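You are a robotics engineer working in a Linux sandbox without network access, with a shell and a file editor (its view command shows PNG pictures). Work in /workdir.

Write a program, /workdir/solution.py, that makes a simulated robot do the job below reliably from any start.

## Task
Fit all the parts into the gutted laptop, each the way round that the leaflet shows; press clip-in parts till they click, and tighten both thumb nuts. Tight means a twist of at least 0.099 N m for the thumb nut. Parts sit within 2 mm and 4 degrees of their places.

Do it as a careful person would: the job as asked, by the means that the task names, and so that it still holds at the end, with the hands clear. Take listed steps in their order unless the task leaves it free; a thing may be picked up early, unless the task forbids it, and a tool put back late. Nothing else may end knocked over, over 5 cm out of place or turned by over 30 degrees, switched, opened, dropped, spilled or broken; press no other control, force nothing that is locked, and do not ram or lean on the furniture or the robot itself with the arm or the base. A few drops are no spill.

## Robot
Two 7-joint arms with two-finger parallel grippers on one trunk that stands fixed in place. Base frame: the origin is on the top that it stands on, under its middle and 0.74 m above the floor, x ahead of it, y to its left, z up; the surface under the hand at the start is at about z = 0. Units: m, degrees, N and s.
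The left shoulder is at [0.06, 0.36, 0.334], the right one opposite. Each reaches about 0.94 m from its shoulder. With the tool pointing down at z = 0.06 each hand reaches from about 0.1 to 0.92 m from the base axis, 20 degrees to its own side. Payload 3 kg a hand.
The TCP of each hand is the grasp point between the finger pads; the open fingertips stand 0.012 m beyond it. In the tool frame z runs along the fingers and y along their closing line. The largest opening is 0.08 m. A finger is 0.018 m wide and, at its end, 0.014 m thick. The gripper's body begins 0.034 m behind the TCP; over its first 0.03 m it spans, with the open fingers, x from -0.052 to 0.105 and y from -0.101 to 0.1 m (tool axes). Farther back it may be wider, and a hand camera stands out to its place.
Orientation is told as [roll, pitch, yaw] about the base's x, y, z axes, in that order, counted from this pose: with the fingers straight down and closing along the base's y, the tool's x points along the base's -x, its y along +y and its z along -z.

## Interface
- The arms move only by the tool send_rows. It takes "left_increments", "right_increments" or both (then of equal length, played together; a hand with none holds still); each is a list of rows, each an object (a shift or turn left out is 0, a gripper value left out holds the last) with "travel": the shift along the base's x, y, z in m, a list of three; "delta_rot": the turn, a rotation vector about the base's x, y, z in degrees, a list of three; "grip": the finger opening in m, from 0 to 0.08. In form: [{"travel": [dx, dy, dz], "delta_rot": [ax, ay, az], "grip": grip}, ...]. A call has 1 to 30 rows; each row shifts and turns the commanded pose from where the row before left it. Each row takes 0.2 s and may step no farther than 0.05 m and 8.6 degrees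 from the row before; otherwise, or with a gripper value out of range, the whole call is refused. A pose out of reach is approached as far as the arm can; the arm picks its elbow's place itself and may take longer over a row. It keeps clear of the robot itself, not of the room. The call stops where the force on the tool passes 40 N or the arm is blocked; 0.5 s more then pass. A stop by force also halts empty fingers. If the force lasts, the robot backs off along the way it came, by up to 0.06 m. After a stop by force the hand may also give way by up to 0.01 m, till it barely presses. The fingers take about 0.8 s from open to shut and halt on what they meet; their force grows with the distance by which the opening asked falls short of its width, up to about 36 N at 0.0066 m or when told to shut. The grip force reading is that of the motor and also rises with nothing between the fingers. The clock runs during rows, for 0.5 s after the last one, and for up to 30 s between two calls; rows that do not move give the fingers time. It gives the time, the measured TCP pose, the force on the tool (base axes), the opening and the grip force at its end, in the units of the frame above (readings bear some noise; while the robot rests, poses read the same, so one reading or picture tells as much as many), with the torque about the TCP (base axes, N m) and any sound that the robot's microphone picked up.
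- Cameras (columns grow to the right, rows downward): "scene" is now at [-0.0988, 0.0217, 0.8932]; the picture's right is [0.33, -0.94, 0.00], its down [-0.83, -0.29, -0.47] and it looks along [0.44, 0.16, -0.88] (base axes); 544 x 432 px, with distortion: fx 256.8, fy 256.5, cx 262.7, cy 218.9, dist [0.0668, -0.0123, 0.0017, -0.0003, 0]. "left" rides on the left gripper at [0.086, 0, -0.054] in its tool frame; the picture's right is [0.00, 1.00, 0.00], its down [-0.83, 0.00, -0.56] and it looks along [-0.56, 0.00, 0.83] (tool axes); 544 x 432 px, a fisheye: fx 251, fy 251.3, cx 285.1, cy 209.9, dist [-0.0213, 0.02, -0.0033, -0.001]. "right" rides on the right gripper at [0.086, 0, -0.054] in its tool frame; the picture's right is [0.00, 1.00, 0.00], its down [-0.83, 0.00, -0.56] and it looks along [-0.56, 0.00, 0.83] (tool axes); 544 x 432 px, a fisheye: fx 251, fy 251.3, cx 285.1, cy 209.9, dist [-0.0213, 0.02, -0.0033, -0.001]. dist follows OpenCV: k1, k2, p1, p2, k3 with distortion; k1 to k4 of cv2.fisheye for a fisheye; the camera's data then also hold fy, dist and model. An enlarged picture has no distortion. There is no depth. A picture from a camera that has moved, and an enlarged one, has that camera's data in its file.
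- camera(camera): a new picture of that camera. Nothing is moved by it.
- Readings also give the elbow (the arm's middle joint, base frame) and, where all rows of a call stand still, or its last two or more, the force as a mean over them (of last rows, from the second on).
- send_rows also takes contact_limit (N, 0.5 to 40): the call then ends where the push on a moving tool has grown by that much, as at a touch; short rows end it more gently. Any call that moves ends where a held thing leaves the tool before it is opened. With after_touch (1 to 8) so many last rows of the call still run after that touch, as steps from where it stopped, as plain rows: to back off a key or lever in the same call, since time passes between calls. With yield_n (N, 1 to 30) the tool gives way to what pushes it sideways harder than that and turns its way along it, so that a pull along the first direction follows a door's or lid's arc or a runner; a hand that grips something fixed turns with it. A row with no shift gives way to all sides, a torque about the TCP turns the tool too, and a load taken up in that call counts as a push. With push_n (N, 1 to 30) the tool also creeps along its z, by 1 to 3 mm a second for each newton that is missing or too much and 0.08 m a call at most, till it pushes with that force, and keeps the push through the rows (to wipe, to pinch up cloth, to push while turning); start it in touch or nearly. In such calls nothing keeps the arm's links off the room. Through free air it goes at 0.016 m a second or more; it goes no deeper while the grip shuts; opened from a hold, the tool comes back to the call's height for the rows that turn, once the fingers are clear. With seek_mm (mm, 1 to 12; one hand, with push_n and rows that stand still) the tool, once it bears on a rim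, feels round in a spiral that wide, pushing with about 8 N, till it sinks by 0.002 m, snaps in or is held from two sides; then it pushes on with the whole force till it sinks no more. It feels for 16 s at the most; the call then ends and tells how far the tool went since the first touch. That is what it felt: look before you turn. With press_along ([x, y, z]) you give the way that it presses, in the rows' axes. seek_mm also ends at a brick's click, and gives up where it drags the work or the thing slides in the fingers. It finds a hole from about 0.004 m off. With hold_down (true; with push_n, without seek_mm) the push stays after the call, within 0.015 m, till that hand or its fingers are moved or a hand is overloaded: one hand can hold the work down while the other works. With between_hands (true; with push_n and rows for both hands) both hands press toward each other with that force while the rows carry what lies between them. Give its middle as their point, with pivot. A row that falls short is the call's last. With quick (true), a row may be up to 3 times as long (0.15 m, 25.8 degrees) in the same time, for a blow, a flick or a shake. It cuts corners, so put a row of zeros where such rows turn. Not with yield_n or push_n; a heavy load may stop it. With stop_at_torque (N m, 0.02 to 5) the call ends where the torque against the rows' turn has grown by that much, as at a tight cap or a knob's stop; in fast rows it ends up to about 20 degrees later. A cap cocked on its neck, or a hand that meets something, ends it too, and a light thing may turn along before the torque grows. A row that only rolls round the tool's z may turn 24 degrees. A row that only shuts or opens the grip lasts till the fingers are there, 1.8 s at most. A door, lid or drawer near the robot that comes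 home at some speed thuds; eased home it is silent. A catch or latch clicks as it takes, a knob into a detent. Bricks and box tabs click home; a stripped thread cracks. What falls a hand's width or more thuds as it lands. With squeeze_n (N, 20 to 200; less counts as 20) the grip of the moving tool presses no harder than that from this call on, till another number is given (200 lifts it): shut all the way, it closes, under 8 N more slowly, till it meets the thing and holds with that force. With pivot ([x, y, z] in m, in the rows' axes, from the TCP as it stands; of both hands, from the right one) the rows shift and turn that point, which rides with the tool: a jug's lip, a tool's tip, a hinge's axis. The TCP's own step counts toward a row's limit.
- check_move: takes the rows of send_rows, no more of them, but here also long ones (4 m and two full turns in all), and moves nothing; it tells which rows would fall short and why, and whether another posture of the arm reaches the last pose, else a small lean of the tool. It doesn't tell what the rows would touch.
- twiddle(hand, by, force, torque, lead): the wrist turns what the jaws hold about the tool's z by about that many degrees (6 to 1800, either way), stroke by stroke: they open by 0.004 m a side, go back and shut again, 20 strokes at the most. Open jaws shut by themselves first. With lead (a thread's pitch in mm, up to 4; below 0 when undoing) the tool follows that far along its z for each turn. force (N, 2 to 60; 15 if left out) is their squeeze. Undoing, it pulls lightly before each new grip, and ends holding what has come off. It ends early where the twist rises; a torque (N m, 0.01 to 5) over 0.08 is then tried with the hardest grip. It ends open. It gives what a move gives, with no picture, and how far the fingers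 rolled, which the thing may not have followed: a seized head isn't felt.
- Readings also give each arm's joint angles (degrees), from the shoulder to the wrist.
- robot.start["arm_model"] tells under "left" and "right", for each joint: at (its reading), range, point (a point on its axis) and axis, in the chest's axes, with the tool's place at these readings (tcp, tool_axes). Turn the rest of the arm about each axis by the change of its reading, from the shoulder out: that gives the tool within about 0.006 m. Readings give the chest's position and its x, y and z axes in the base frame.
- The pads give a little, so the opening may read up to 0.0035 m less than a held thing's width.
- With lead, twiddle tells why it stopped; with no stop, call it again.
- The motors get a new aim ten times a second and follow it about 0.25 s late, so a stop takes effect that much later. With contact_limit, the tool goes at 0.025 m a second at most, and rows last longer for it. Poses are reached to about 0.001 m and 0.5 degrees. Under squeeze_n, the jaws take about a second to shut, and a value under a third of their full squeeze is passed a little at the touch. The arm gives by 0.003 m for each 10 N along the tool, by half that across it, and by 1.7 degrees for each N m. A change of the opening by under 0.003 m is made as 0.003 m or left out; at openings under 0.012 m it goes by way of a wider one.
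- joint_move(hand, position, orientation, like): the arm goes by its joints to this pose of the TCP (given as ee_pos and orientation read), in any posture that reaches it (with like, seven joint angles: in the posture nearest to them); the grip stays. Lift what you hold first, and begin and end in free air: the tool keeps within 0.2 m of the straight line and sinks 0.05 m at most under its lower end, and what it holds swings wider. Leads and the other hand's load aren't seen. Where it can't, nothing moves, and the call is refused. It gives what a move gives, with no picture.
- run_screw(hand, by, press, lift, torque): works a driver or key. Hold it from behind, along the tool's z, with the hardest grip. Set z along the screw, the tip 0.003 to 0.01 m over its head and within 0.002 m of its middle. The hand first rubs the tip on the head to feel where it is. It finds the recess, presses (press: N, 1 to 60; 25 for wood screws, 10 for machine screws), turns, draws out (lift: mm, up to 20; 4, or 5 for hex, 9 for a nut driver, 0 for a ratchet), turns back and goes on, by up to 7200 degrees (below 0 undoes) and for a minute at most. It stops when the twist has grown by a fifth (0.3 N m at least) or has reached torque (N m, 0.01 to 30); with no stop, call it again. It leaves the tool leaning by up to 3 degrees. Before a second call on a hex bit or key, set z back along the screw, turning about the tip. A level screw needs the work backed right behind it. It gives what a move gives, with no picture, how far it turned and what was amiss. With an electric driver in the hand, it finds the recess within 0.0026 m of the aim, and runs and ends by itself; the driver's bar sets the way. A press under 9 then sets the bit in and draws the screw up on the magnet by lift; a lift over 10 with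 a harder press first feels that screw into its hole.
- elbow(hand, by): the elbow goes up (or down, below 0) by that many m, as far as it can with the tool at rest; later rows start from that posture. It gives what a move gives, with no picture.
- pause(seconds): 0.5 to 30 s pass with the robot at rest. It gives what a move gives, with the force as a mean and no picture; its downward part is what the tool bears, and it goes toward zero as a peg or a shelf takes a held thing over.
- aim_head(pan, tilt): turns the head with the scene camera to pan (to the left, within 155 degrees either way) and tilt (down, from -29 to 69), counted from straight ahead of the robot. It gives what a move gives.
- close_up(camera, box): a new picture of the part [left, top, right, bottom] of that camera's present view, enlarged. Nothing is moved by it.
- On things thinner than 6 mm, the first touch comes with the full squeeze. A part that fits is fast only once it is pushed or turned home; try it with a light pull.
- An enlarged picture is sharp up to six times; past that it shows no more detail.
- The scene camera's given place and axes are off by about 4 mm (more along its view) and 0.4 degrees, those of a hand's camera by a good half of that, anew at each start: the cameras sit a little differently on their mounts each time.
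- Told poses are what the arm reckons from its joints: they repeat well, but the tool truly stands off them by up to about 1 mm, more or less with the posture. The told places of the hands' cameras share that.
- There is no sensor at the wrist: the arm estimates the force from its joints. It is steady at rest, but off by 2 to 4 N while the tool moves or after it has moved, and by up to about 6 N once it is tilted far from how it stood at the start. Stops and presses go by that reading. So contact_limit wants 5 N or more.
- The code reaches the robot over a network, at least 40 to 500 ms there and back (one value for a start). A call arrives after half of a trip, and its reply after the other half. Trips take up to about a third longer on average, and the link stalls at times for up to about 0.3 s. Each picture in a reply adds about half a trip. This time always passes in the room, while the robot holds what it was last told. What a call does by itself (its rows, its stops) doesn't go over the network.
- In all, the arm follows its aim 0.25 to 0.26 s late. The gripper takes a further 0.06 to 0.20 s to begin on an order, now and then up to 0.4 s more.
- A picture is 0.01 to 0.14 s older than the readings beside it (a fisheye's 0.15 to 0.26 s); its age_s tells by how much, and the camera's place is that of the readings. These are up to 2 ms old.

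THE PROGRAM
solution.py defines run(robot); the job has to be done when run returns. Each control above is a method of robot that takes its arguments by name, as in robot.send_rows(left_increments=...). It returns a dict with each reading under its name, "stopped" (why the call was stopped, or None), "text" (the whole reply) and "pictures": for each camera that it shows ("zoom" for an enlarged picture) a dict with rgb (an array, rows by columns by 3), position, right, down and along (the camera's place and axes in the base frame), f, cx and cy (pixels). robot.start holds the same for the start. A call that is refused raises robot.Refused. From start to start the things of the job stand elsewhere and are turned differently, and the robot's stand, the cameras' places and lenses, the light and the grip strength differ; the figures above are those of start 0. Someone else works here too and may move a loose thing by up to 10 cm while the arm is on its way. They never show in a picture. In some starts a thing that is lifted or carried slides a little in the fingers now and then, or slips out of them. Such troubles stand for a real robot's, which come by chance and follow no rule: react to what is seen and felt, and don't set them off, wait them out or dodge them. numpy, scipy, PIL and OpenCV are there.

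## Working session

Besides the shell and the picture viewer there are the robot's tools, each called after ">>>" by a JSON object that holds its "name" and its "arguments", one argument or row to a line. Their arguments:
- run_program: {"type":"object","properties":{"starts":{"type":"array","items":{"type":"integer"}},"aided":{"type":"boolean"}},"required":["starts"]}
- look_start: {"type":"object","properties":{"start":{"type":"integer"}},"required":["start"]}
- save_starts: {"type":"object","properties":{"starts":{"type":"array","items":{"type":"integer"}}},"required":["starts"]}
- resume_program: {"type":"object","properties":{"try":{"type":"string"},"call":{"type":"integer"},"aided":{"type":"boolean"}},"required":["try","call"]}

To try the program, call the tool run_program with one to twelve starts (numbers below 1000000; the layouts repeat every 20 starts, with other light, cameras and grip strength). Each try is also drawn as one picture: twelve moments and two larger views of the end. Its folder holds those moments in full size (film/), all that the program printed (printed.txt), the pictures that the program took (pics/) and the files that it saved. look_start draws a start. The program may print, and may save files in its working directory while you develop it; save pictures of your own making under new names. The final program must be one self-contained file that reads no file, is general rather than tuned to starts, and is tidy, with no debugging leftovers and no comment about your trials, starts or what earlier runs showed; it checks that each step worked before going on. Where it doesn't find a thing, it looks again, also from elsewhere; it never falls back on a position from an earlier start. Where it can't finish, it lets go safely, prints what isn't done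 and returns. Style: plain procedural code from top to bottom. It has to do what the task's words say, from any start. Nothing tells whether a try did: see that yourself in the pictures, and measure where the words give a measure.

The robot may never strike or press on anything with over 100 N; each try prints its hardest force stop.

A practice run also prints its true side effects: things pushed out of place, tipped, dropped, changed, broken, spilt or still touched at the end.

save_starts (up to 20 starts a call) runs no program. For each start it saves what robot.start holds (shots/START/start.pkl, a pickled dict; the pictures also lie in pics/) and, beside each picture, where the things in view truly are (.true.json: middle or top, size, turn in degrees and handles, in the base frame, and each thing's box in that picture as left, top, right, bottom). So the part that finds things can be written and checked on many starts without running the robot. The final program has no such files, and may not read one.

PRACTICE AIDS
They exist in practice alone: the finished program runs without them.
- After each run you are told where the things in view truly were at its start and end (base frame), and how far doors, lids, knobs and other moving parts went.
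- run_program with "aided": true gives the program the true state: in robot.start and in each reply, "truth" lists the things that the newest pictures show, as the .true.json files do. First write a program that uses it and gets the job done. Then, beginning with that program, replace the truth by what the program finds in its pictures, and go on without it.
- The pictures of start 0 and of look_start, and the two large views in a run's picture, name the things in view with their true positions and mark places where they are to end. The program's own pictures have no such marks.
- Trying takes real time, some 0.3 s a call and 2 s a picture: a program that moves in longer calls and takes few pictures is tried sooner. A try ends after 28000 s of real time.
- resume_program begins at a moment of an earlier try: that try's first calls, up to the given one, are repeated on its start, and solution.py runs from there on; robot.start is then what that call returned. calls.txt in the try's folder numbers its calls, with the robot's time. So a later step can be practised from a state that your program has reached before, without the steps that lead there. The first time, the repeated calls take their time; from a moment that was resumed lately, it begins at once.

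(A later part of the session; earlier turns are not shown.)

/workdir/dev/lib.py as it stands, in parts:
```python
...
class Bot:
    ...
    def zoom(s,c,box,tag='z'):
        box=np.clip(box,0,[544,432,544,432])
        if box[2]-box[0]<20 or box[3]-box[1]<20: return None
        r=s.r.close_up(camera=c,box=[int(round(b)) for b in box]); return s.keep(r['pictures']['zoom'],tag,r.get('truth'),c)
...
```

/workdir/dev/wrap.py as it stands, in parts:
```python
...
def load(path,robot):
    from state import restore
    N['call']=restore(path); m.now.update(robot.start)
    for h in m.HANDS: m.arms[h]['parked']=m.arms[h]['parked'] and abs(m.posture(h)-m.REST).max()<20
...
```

```bash
cd /workdir && cat runs/084_start176/pics/1000_zoom.json 2>/dev/null | head -c 600; ls runs/084_start176/pics | sort -n | head -30 | tr '\n' ' '; echo; cat src/40_pictures.py
```

```text
000_left.json 000_left.png 000_right.json 000_right.png 000_scene.json 000_scene.png 002_scene.json 002_scene.png 004_scene.json 004_scene.png 006_scene.json 006_scene.png 014_scene.json 014_scene.png 016_scene.json 016_scene.png 018_scene.json 018_scene.png 021_zoom.json 021_zoom.png 025_zoom.json 025_zoom.png 028_zoom.json 028_zoom.png 031_zoom.json 031_zoom.png 035_zoom.json 035_zoom.png 039_zoom.json 039_zoom.png 
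# ---------------------------------------------------------------- pictures

CAMERA = frame((0.086, 0, -0.054), np.array([(0, 1, 0), (-0.8276, 0, -0.5613), (-0.5613, 0, 0.8276)]).T)


def project(view, points):
    ahead = carry(inv(view["pose"]), points)
    return view["f"] * ahead[..., :2] / np.maximum(ahead[..., 2:], 0.01) + view["centre"]


def sample(image, pixels, how=cv2.INTER_LINEAR, beyond=0):
    pixels = np.asarray(pixels, np.float32).reshape(len(pixels), -1, 2)
    return cv2.remap(image, pixels[..., 0], pixels[..., 1], how, borderValue=beyond)


def as_view(picture):
    axes = Rotation.from_matrix(np.array([picture["right"], picture["down"], picture["along"]]).T).as_matrix()
    return {"pose": frame(picture["position"], axes), "f": picture["f"], "rgb": picture["rgb"].astype(np.float32),
            "centre": np.array([picture["cx"], picture["cy"]])}


def is_teal(rgb):
    red, green, blue = np.moveaxis(rgb, -1, 0)
    return (green > 1.15 * red + 2) & (blue > 1.1 * red) & (np.abs(green - blue) < 0.25 * green)


def picture_of(robot, hand, point, reach):
    """An enlarged view of what lies within reach of a point, with the hand's own parts marked as hidden."""
    arm, camera = arms[hand], tool_pose(hand) @ CAMERA
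    lens, ray = arm["lens"], carry(inv(camera @ arm["mount"]), point)
    middle = lens["f"] * np.arctan2(norm(ray[:2]), ray[2]) * ray[:2] / (norm(ray[:2]) + 1e-9) + (lens["cx"], lens["cy"])
    half = np.clip(lens["f"] * np.arctan(reach / norm(ray)), 45, 150)
    middle = np.clip(middle, half, np.array(lens["rgb"].shape[1::-1]) - half)
    box = [int(edge) for edge in (*(middle - half), *(middle + half))]
    view = as_view(robot.close_up(camera=hand, box=box)["pictures"]["zoom"])
    view.update(told=view["pose"], pose=view["pose"] @ arm["mount"], hand=hand, point=np.array(point), maps={},
                rgb=cv2.GaussianBlur(view["rgb"], (0, 0), 0.8))
    view["hidden"] = np.zeros(view["rgb"].shape[:2], np.uint8)
    gap = now[hand + "_finger_gap"] / 2
    finger = [(x, gap + y, z) for x in (-0.011, 0.011)
              for y, z in ((-MM, TIP), (0.015, TIP), (-MM, -0.04), (0.036, -0.04))]
    body = list(itertools.product((-0.05, 0.035), (-0.11, 0.11), (-0.031, -0.06)))
    for part in (np.array(finger), np.array(finger) * (1, -1, 1), np.array(body)):
        hide(view, carry(tool_pose(hand), part))
    return view


def hide(view, points, margin=1):
    outline = cv2.convexHull(np.clip(project(view, points), -9999, 9999).astype(np.int32))
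    cv2.fillConvexPoly(view["hidden"], outline, 1)
    cv2.polylines(view["hidden"], [outline], True, 1, 2 * margin)


def measure_room(robot):
    """Find the table's edges, and with them the walls, in the band that shows most of the table's colour."""
    x, y = np.meshgrid(np.arange(-0.4, 1.1, 0.004), np.arange(-1.4, 1.6, 0.004))
    table = room.setdefault("table", np.zeros(x.shape, np.uint8))
    for pan, down in ((50, 58), (-45, 62), (0, 62)):
        now.update(robot.aim_head(pan=pan, tilt=down))
        picture = robot.camera(camera="scene")["pictures"]["scene"]
        view = as_view(picture)
        lens = np.array([[view["f"], 0, picture["cx"]], [0, picture["fy"], picture["cy"]], [0, 0, 1]])
        straight = cv2.undistort(cv2.blur(view["rgb"], (2, 2)), lens, np.array(picture["dist"]))
        table |= sample(np.uint8(is_teal(straight)), project(view, np.dstack([x, y, 0 * x])), cv2.INTER_NEAREST)
    table = cv2.morphologyEx(table, cv2.MORPH_OPEN, np.ones((9, 9), np.uint8))
    middle = x[0, np.convolve(table.sum(0), np.ones(int(TABLE_DEPTH / 0.004)), "same").argmax()]
    table[np.abs(x - middle) > TABLE_DEPTH / 2 + 0.05] = 0
    across, along = x[0, table.sum(0) > 60], y[table.sum(1) > 12, 0]
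    if len(across) < 100 or len(along) < 200:
        raise Trouble("the table is not in sight")
    room.update(front=across.min(), back=across.max(), right=along.min(), left=along.max())


def in_sight(pose, point):
    """Whether the camera would have a clear line to a point, with the tool at this pose."""
    ray = np.linspace(carry(pose, CAMERA[:3, 3]), point, 12)[:-1]
    feet = np.vstack([balls(h, posture(h))[:4] for h in HANDS])
    return between(np.c_[ray, 0 * ray[:, 0]], feet) > 0 and ("leaflet" not in room or room_gap(ray).min() > 0)


def overlook(robot, hand, point, height, turned=0):
    """Bring the camera over a point, with the tool at this height and the wrist turned about so much from plain."""
    plain, options = bearing_of(hand, point) + turned, []
    for slant, aside in itertools.product((10, 22, 34, 44), range(-180, 180, 30)):
        ahead = (height - CAMERA[2, 3]) * np.tan(slant * DEGREE) - CAMERA[0, 3]
        place = carry(flat(point[0], point[1], height, plain + aside), (-ahead, 0, 0))
        options.append((5 * slant + abs(aside), upright(*place, plain + aside)))
    return go(robot, hand, [pose for _, pose in sorted(options, key=lambda o: o[0]) if in_sight(pose, point)])


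def nearest_hands(point):
    return sorted(HANDS, key=lambda hand: norm(arms[hand]["points"][0, :2] - point[:2]))


def balance(hand):
    """Scale the camera's colours so that the table has its own."""
    table = [view["rgb"][is_teal(view["rgb"])] for view in room["views"] if view["hand"] == hand]
    if not sum(len(pixels) for pixels in table):
        raise Trouble(f"the {hand} camera does not see the table")
    arms[hand]["gain"] = np.float32(TABLE / np.median(np.vstack(table), axis=0))


def survey(robot, turned=0):
    """Take pictures of the whole table from above."""
    room["views"] = []
    across = np.linspace(room["left"] - 0.17, room["right"] + 0.17, 6)
    spots = [np.array((x, y, 0.0)) for y in across for x in (room["back"] - 0.19, room["front"] + 0.2)]
    feet = np.array([arms[hand]["points"][0, :2] for hand in HANDS])
    for hand in HANDS:
        for spot in spots:
            if nearest_hands(spot)[0] == hand:
                spot[0] += 0.14 * (norm(feet - spot[:2], axis=1).min() < 0.15)
                try:
                    overlook(robot, hand, spot, OVER_ALL, turned)
                    room["views"].append(picture_of(robot, hand, spot, 0.27))
                except Trouble as trouble:
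                    print("Part of the table is not seen:", trouble)
        balance(hand)
```

```bash
cd /workdir && cat runs/084_start176/pics/021_zoom.json | head -c 700; echo; python - <<'EOF'
import json,glob,os,numpy as np
fs=sorted(glob.glob('/workdir/runs/084_start176/pics/*zoom.json'),key=lambda f:int(os.path.basename(f).split('_')[0]))
for f in fs:
    j=json.load(open(f)); p=np.array(j['position']); a=np.array(j['along'])
    if p[2]>0.205:
        t=p-a*p[2]/a[2]; print(os.path.basename(f)[:-10], j.get('camera',''), p.round(2), '->', t[:2].round(2))
EOF
```

```text
{"position": [0.4331, 0.6644, 0.4142], "right": [-0.6297, 0.7768, -0.0004], "down": [0.642, 0.5207, 0.5628], "along": [0.4373, 0.3541, -0.8266], "f": 297.4, "cx": 273.5, "cy": 417.9, "age_s": 0.243}
021  [0.43 0.66 0.41] -> [0.65 0.84]
025  [0.09 0.64 0.41] -> [0.13 0.92]
028  [0.42 0.41 0.41] -> [0.7  0.46]
031  [0.17 0.4  0.41] -> [0.44 0.5 ]
035  [0.43 0.17 0.41] -> [0.68 0.05]
039  [0.09 0.21 0.41] -> [ 0.15 -0.06]
044  [ 0.43 -0.18  0.41] -> [ 0.68 -0.05]
047  [ 0.09 -0.22  0.41] -> [0.15 0.06]
051  [ 0.42 -0.42  0.41] -> [ 0.7  -0.46]
055  [ 0.18 -0.4   0.41] -> [ 0.44 -0.5 ]
059  [ 0.43 -0.67  0.41] -> [ 0.65 -0.85]
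063  [ 0.1  -0.64  0.41] -> [ 0.13 -0.92]
066  [0.17 0.06 0.3 ] -> [0.23 0.26]
150  [0.11 0.74 0.25] -> [0.14 0.57]
231  [ 0.21 -0.07  0.25] -> [0.29 0.08]
314  [ 0.26 -0.1   0.25] -> [0.37 0.04]
403  [ 0.21 -0.06  0.25] -> [ 0.27 -0.22]
475  [0.26 0.07 0.26] -> [ 0.36 -0.07]
555  [ 0.2  -0.    0.25] -> [0.27 0.16]
628  [ 0.25 -0.16  0.25] -> [ 0.37 -0.04]
704  [0.36 0.64 0.26] -> [0.49 0.76]
716  [0.36 0.64 0.25] -> [0.49 0.76]
793  [0.53 0.13 0.26] -> [0.69 0.05]
886  [0.32 0.47 0.25] -> [0.48 0.53]
943  [0.36 0.04 0.25] -> [ 0.48 -0.08]
1011  [ 0.11 -0.07  0.26] -> [ 0.13 -0.24]
1115  [0.23 0.12 0.42] -> [0.32 0.39]
1121  [ 0.15 -0.06  0.25] -> [0.2 0.1]
1194  [0.44 0.01 0.25] -> [0.56 0.13]
1345  [ 0.34 -0.11  0.25] -> [0.47 0.  ]
1433  [ 0.45 -0.19  0.25] -> [ 0.6  -0.12]
1508  [0.23 0.12 0.41] -> [0.33 0.39]
1526  [0.23 0.12 0.41] -> [0.32 0.39]
1535  [0.48 0.22 0.25] -> [0.64 0.16]
1538  [0.31 0.33 0.41] -> [0.59 0.29]
1571  [0.52 0.12 0.25] -> [0.67 0.04]
1659  [0.24 0.27 0.42] -> [0.52 0.31]
1665  [ 0.29 -0.26  0.25] -> [ 0.45 -0.2 ]
1744  [ 0.32 -0.17  0.25] -> [ 0.46 -0.06]
```

```bash
cd /workdir && for r in "1070 1112" "1478 1530" "1625 1655"; do set -- $r; awk -v a=$1 -v b=$2 '$1>=a && $1<=b {printf "%s:%s:%s ", $1,$2,substr($4,1,2)}' runs/084_start176/calls.txt; echo; echo; done; cat dev/wrap.py; cat whole.py
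```

```text
1070:1826.7:se 1071:1828.3:se 1072:1829.7:se 1073:1829.8:cl 1074:1833.7:jo 1075:1833.8:cl 1076:1834.1:cl 1077:1835.5:se 1078:1837.1:se 1079:1838.9:se 1080:1839.0:cl 1081:1839.3:cl 1082:1841.3:se 1083:1843.1:se 1084:1844.7:se 1085:1844.8:cl 1086:1845.1:cl 1087:1846.5:se 1088:1847.5:se 1089:1848.7:se 1090:1849.9:se 1091:1851.1:se 1092:1852.1:se 1093:1853.1:se 1094:1854.1:se 1095:1855.8:se 1096:1857.0:se 1097:1858.1:jo 1098:1859.3:se 1099:1859.4:cl 1100:1859.8:cl 1101:1863.8:jo 1102:1865.4:se 1103:1866.6:se 1104:1868.4:se 1105:1870.2:se 1106:1871.2:se 1107:1872.6:se 1108:1874.0:se 1109:1875.4:se 1110:1876.4:se 1111:1877.8:se 1112:1879.2:se 

1478:2341.1:se 1479:2342.5:se 1480:2343.7:se 1481:2344.7:se 1482:2345.7:se 1483:2347.3:se 1484:2348.9:se 1485:2350.1:jo 1486:2351.9:se 1487:2353.3:se 1488:2354.7:se 1489:2356.1:se 1490:2357.5:se 1491:2358.9:se 1492:2360.3:se 1493:2361.5:se 1494:2362.7:se 1495:2364.1:se 1496:2365.5:se 1497:2367.1:jo 1498:2367.2:cl 1499:2369.8:jo 1500:2371.2:jo 1501:2372.7:jo 1502:2376.3:jo 1503:2379.4:jo 1504:2381.2:se 1505:2381.3:cl 1506:2382.2:jo 1507:2383.4:se 1508:2386.0:se 1509:2386.1:cl 1510:2387.4:se 1511:2389.0:se 1512:2390.6:se 1513:2392.2:se 1514:2393.8:se 1515:2395.2:se 1516:2396.4:se 1517:2397.4:se 1518:2398.4:se 1519:2400.1:se 1520:2401.4:se 1521:2401.5:cl 1522:2408.3:jo 1523:2410.8:jo 1524:2410.9:cl 1525:2412.3:se 1526:2412.4:cl 1527:2412.6:cl 1528:2414.2:se 1529:2416.0:se 1530:2417.6:se 

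1625:2545.3:se 1626:2546.3:se 1627:2547.3:se 1628:2547.4:cl 1629:2547.7:cl 1630:2549.6:se 1631:2551.4:se 1632:2552.9:se 1633:2553.0:cl 1634:2553.2:cl 1635:2554.6:se 1636:2555.8:se 1637:2556.8:se 1638:2558.0:se 1639:2559.2:se 1640:2560.4:se 1641:2561.9:se 1642:2563.2:se 1643:2566.4:jo 1644:2567.8:se 1645:2567.9:cl 1646:2568.1:cl 1647:2570.8:jo 1648:2572.3:se 1649:2573.5:se 1650:2575.3:se 1651:2577.1:se 1652:2578.5:se 1653:2579.9:se 1654:2581.3:se 1655:2582.5:se 

import sys,time,pickle,traceback
sys.path.insert(0,'/workdir/dev')
import numpy as np, cv2
import main as m
np.set_printoptions(suppress=True,linewidth=200,legacy='1.25')
LOG=open('log.txt','w',buffering=1); T0=time.time(); N=dict(pic=0,call=0)
def log(*a): print('%4d %5.0f'%(N['call'],time.time()-T0),*a,file=LOG)
def ps(p):
    e=m.Rotation.from_matrix(p[:3,:3]).as_euler('xyz',degrees=True); return '(%.2f %.2f %.2f | %.2f %.2f %.2f)'%(*(p[:3,3]*1e3),*e)
class Proxy:
    def __init__(s,r): s._r=r; s.start=r.start; s.Refused=r.Refused
    def __getattr__(s,name):
        f=getattr(s._r,name)
        def call(**k):
            N['call']+=1
            try: r=f(**k)
            except s.Refused as e: log(name,'REFUSED',e); N['call']-=1; raise
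            if name in('camera','close_up','aim_head','check_move'): return r
            h=k.get('hand') or ('left' if 'left_increments' in k else 'right')
            opt={a:b for a,b in k.items() if 'increments' not in a and a not in('hand','position','orientation','like')}
            dq=np.abs(np.array(k['like'])-r[h+'_joint angles']).max().round() if 'like' in k else ''
            extra=[l for l in r['text'].split('\n') if not l.startswith(('left_','right_','time_s','chest','head pan','stopped in')) and 'joints allow' not in l]
            rows=k.get(h+'_increments')
            if rows: dq=np.round(np.sum([x.get('travel',[0,0,0]) for x in rows],0)*1e3,1).tolist(),np.round(np.sum([x.get('delta_rot',[0,0,0]) for x in rows],0),1).tolist()
            log(name[:4],h[0],opt or '',dq,'t',r['time_s'],'(%.1f %.1f %.1f)'%tuple(np.array(r[h+'_ee_pos'])*1e3),r[h+'_orientation'],'F',r[h+'_contact_force'],'gap',r[h+'_finger_gap'],'gf',r[h+'_gripper_force'],'STOP %s'%r['stopped'] if r['stopped'] else '',' / '.join(extra)[:400])
            return r
        return call
def pack(v):
    d={k:x for k,x in v.items() if k not in('rgb','hidden','maps')}
    d['jpg']=cv2.imencode('.jpg',np.clip(v['rgb'][...,::-1]*0.85,0,255).astype(np.uint8),[1,96,cv2.IMWRITE_JPEG_SAMPLING_FACTOR,cv2.IMWRITE_JPEG_SAMPLING_FACTOR_444])[1]; d['hid']=cv2.imencode('.png',v['hidden'])[1]; return d
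_pic=m.picture_of
def pic(robot,hand,point,reach):
    v=_pic(robot,hand,point,reach); v['n']=N['pic']; N['pic']+=1; v['hand']=hand; v['tool']=m.tool_pose(hand)
    pickle.dump(pack(v),open('v_%03d.pkl'%v['n'],'wb')); log('picture',v['n'],hand,np.round(point,3),reach); return v
m.picture_of=pic
def save(tag):
    room={k:v for k,v in m.room.items() if k!='views'}; room['seen']=m.seen; room['step']=m.step
    pickle.dump((room,m.arms,{k:v for k,v in m.now.items() if k!='pictures'},dict(m.laptop,model=m.MODELS['laptop']),N['call']),open('ck_%s.pkl'%tag,'wb')); log('CHECKPOINT',tag,'call',N['call'])
def load(path,robot):
    from state import restore
    N['call']=restore(path); m.now.update(robot.start)
    for h in m.HANDS: m.arms[h]['parked']=m.arms[h]['parked'] and abs(m.posture(h)-m.REST).max()<20
def trace(name,show):
    f=getattr(m,name)
    def g(*a,**k):
        t=time.time()
        try: r=f(*a,**k)
        except m.Trouble as e: log('<'+name,'TROUBLE',e); raise
        log('<'+name,'%.1fs'%(time.time()-t),show(a,r)); return r
    setattr(m,name,g)
def trace2(name,show):
    f=getattr(m,name)
    def g(*a,**k):
        t=time.time(); r=f(*a,**k)
        if sys._getframe(1).f_code.co_name!='clear_place': log('<'+name,'%.1fs'%(time.time()-t),show(a,r))
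        return r
    setattr(m,name,g)
def sd(c): 
    s=np.sqrt(np.diag(c)); return '±(%.2f %.2f %.2f | %.2f %.2f %.2f)'%(*(s[:3]*1e3),*np.degrees(s[3:]))
_fit=m.fit
def fit(model,guess,spread,view,reach):
    r=_fit(model,guess,spread,view,reach)
    if sys._getframe(1).f_code.co_name not in('outline_fit','calibrate','true_mount'):
        log('   fit',sys._getframe(1).f_code.co_name,'v',view.get('n'),ps(r[0]),'d',ps(m.inv(guess)@r[0]),sd(r[1]),'share %.2f'%r[2])
    return r
m.fit=fit
trace('locate',lambda a,r:(r[0],ps(r[1])))
trace('calibrate',lambda a,r:(a[1],ps(m.arms[a[1]]['mount']),ps(m.laptop['pose'])))
trace2('best_plan',lambda a,r:(round(r[0],1),r[1],round(m.heading(r[2])),ps(r[3]['tool']),r[3].get('exact'),round(r[3]['opening']*1e3)) if r[1] else None)
trace('clear_place',lambda a,r:r is not None and ps(r))
trace('pick',lambda a,r:ps(m.arms[a[1]]['load']['pose']@a[4]['tool']))
trace('set_in',lambda a,r:round(r*1e3,1))
trace('press',lambda a,r:r)
trace('push',lambda a,r:round(r*1e3,1))
trace('come_down',lambda a,r:(r[0],ps(r[1])))
trace('draw_out',lambda a,r:'')
trace('slide_laptop',lambda a,r:np.round(m.laptop['slid'],3))
trace('find_laptop',lambda a,r:ps(m.laptop['pose']))
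trace('tighten_again',lambda a,r:r)
trace('lay_down',lambda a,r:'')
trace('screw_down',lambda a,r:r)
trace('find_leaflet',lambda a,r:ps(m.room['leaflet']))
trace('inspect',lambda a,r:r is not None and ps(m.inv(a[3])@r))
trace('fit_part',lambda a,r:a[1])
_pick=m.pick
def pick(*a):
    _pick(*a); save('picked%d'%len(m.laptop['fitted']))
m.pick=pick
def steps(robot,a=None,b=19,go_on=True):
    a=len(m.laptop['fitted']) if a is None else a
    for n,(kind,seat) in list(enumerate(m.seats()))[a:b]:
        log('STEP',n,kind)
        ok=m.do_step(robot,kind,seat)
        if not ok:
            log('FAILED',n,kind); print('FAILED',n,kind)
            if not go_on or n==0: break
            try: m.recover(robot)
            except m.Trouble as e: print(e)
            m.laptop['fitted'].append(('none',np.eye(4)))
        save('done%d'%n)
    if b==19: log('STEP 19 board'); log('BOARD',m.persist(robot,3,m.press_board))
    for h in m.HANDS: m.persist(robot,2,m.park,h)
def whole(robot,b=19):
    robot=Proxy(robot); ok=m.get_ready(robot); save('ready')
    if ok: steps(robot,0,b)
    return robot
SAID=[]
def _print(*a):
    t=' '.join(map(str,a)); log('SAY',t); SAID.append((len(m.laptop['fitted']),t))
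m.print=_print
def report():
    import collections
    c=collections.Counter((n,t.replace('Trouble: ','').replace('the ','')[:60]) for n,t in SAID)
    print('; '.join('%d %s%s'%(n,t,' x%d'%k if k>1 else '') for (n,t),k in list(c.items())[:12]))
_whole=whole
def whole(robot,b=19):
    try: _whole(robot,b)
    finally: report()
trace('cramped_grip',lambda a,r:r and (r[0],ps(r[1]['tool']),[np.round(j).astype(int).tolist() for j in r[1]['way']]))
trace('rake_plan',lambda a,r:(r[0],ps(r[2]['tool']),ps(r[3]),np.round(r[4],3)))
trace('rake_out',lambda a,r:'')
def resume(robot,run,tag):
    robot=Proxy(robot); load('/workdir/runs/%s/ck_%s.pkl'%(run,tag),robot); return robot
trace('roll_over',lambda a,r:a[2])
import sys; sys.path.insert(0,'/workdir/dev')
from wrap import *
def run(robot): whole(robot)
```

```bash
cd /workdir && python - <<'EOF'
import json,glob,os,numpy as np
run='/workdir/runs/084_start176'
fs=sorted(glob.glob(run+'/pics/*zoom.json'),key=lambda f:int(os.path.basename(f).split('_')[0]))
C=[l.split() for l in open(run+'/calls.txt')]
cl=[i for i,c in enumerate(C) if c[3]=='close_up']
print(len(fs),len(cl))
for f,i in zip(fs,cl):
    j=json.load(open(f)); p=np.array(j['position']); a=np.array(j['along'])
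    if p[2]>0.205 and i>600:
        t=p-a*p[2]/a[2]; print(os.path.basename(f)[:-10], 'call',C[i][0],C[i][1], p.round(2), '->', t[:2].round(2), ' '.join('%s%.1f'%(C[k][3][:1],float(C[k][1])-float(C[k-1][1])) for k in range(i-14,i)))
EOF
```

```text
301 301
704 call 656 907.5 [0.36 0.64 0.26] -> [0.49 0.76] s1.4 s1.4 s1.4 s1.4 s1.4 s1.4 s1.2 s1.2 s1.2 j2.3 j2.1 j1.5 j1.8 j1.7
716 call 667 922.0 [0.36 0.64 0.25] -> [0.49 0.76] j1.5 j1.8 j1.7 c0.1 j2.6 s1.6 c0.1 j1.3 s1.2 s3.0 s1.0 c0.1 s1.5 j2.0
793 call 740 1023.2 [0.53 0.13 0.26] -> [0.69 0.05] s1.8 s1.6 s1.0 s1.4 s1.4 s1.4 s1.0 s1.4 s1.4 s1.3 s1.2 s1.2 j1.8 j5.1
886 call 829 1146.0 [0.32 0.47 0.25] -> [0.48 0.53] s1.3 s1.5 s1.4 s1.4 s1.4 s1.2 s1.2 s1.2 j2.4 j1.2 j1.5 j2.2 j2.3 j2.7
943 call 883 1213.4 [0.36 0.04 0.25] -> [ 0.48 -0.08] s1.2 s1.2 s1.0 s1.0 s1.2 s1.2 s1.2 s1.6 s1.2 j4.3 s1.4 c0.1 c0.2 j2.8
1011 call 948 1455.3 [ 0.11 -0.07  0.26] -> [ 0.13 -0.24] t53.8 t11.2 s1.4 s1.0 j1.4 s1.4 c0.1 c0.3 j2.5 j1.6 j2.3 j1.5 j2.0 j2.7
1115 call 1047 1793.0 [0.23 0.12 0.42] -> [0.32 0.39] s1.4 s1.4 s1.4 s1.4 s1.4 s1.4 s1.0 s0.8 t21.0 t11.3 s1.6 s1.0 j1.1 j1.8
1121 call 1053 1801.0 [ 0.15 -0.06  0.25] -> [0.2 0.1] s1.0 s0.8 t21.0 t11.3 s1.6 s1.0 j1.1 j1.8 c0.1 j2.4 j1.3 c0.1 j2.3 j1.9
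1194 call 1125 1895.7 [0.44 0.01 0.25] -> [0.56 0.13] s1.4 s1.4 s1.5 s1.4 s1.4 s1.4 s1.4 s1.4 s1.2 s1.2 s1.0 s1.2 j1.6 j1.7
1345 call 1275 2066.6 [ 0.34 -0.11  0.25] -> [0.47 0.  ] s1.4 s1.0 s1.4 s1.4 s1.5 s1.4 s1.4 s1.4 s1.4 s1.2 s1.2 s1.2 j1.6 j1.5
1433 call 1362 2180.7 [ 0.45 -0.19  0.25] -> [ 0.6  -0.12] s1.4 s1.4 s1.4 s1.0 s1.4 s1.4 s1.4 s1.4 s1.4 s1.4 s1.2 s1.2 s1.2 j3.1
1508 call 1436 2276.9 [0.23 0.12 0.41] -> [0.33 0.39] s1.4 s1.4 s1.0 s1.4 s1.4 s1.4 s1.4 s1.4 s1.4 s1.4 s1.2 s1.4 s1.3 j2.6
1526 call 1454 2306.4 [0.23 0.12 0.41] -> [0.32 0.39] j4.6 s1.0 s1.4 s1.6 s1.6 s1.4 s1.4 s1.2 s3.8 s1.6 s1.4 s1.4 j1.6 j1.5
1535 call 1462 2318.4 [0.48 0.22 0.25] -> [0.64 0.16] s3.8 s1.6 s1.4 s1.4 j1.6 j1.5 c0.1 j2.4 j1.4 c0.0 j3.8 j1.3 j1.3 j1.7
1538 call 1465 2322.6 [0.31 0.33 0.41] -> [0.59 0.29] s1.4 j1.6 j1.5 c0.1 j2.4 j1.4 c0.0 j3.8 j1.3 j1.3 j1.7 c0.1 j2.6 j1.5
1571 call 1498 2367.2 [0.52 0.12 0.25] -> [0.67 0.04] s1.6 j1.2 s1.8 s1.4 s1.4 s1.4 s1.4 s1.4 s1.4 s1.2 s1.2 s1.4 s1.4 j1.6
1659 call 1585 2484.8 [0.24 0.27 0.42] -> [0.52 0.31] s1.4 s1.4 s1.0 s1.4 s1.4 s1.4 s1.4 s1.4 s1.4 s1.2 s1.2 s1.2 j2.3 j2.2
1665 call 1591 2494.2 [ 0.29 -0.26  0.25] -> [ 0.45 -0.2 ] s1.4 s1.4 s1.4 s1.2 s1.2 s1.2 j2.3 j2.2 c0.0 j3.2 c0.1 j3.0 j1.6 j1.4
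1744 call 1667 2602.6 [ 0.32 -0.17  0.25] -> [ 0.46 -0.06] s1.4 s1.4 s1.2 s1.2 s1.0 s1.4 s1.4 s1.2 s1.2 s1.2 j3.2 j2.4 j3.1 j2.7
```

```bash
cd /workdir && cp whole.py solution.py
```

```text
(no output)
```

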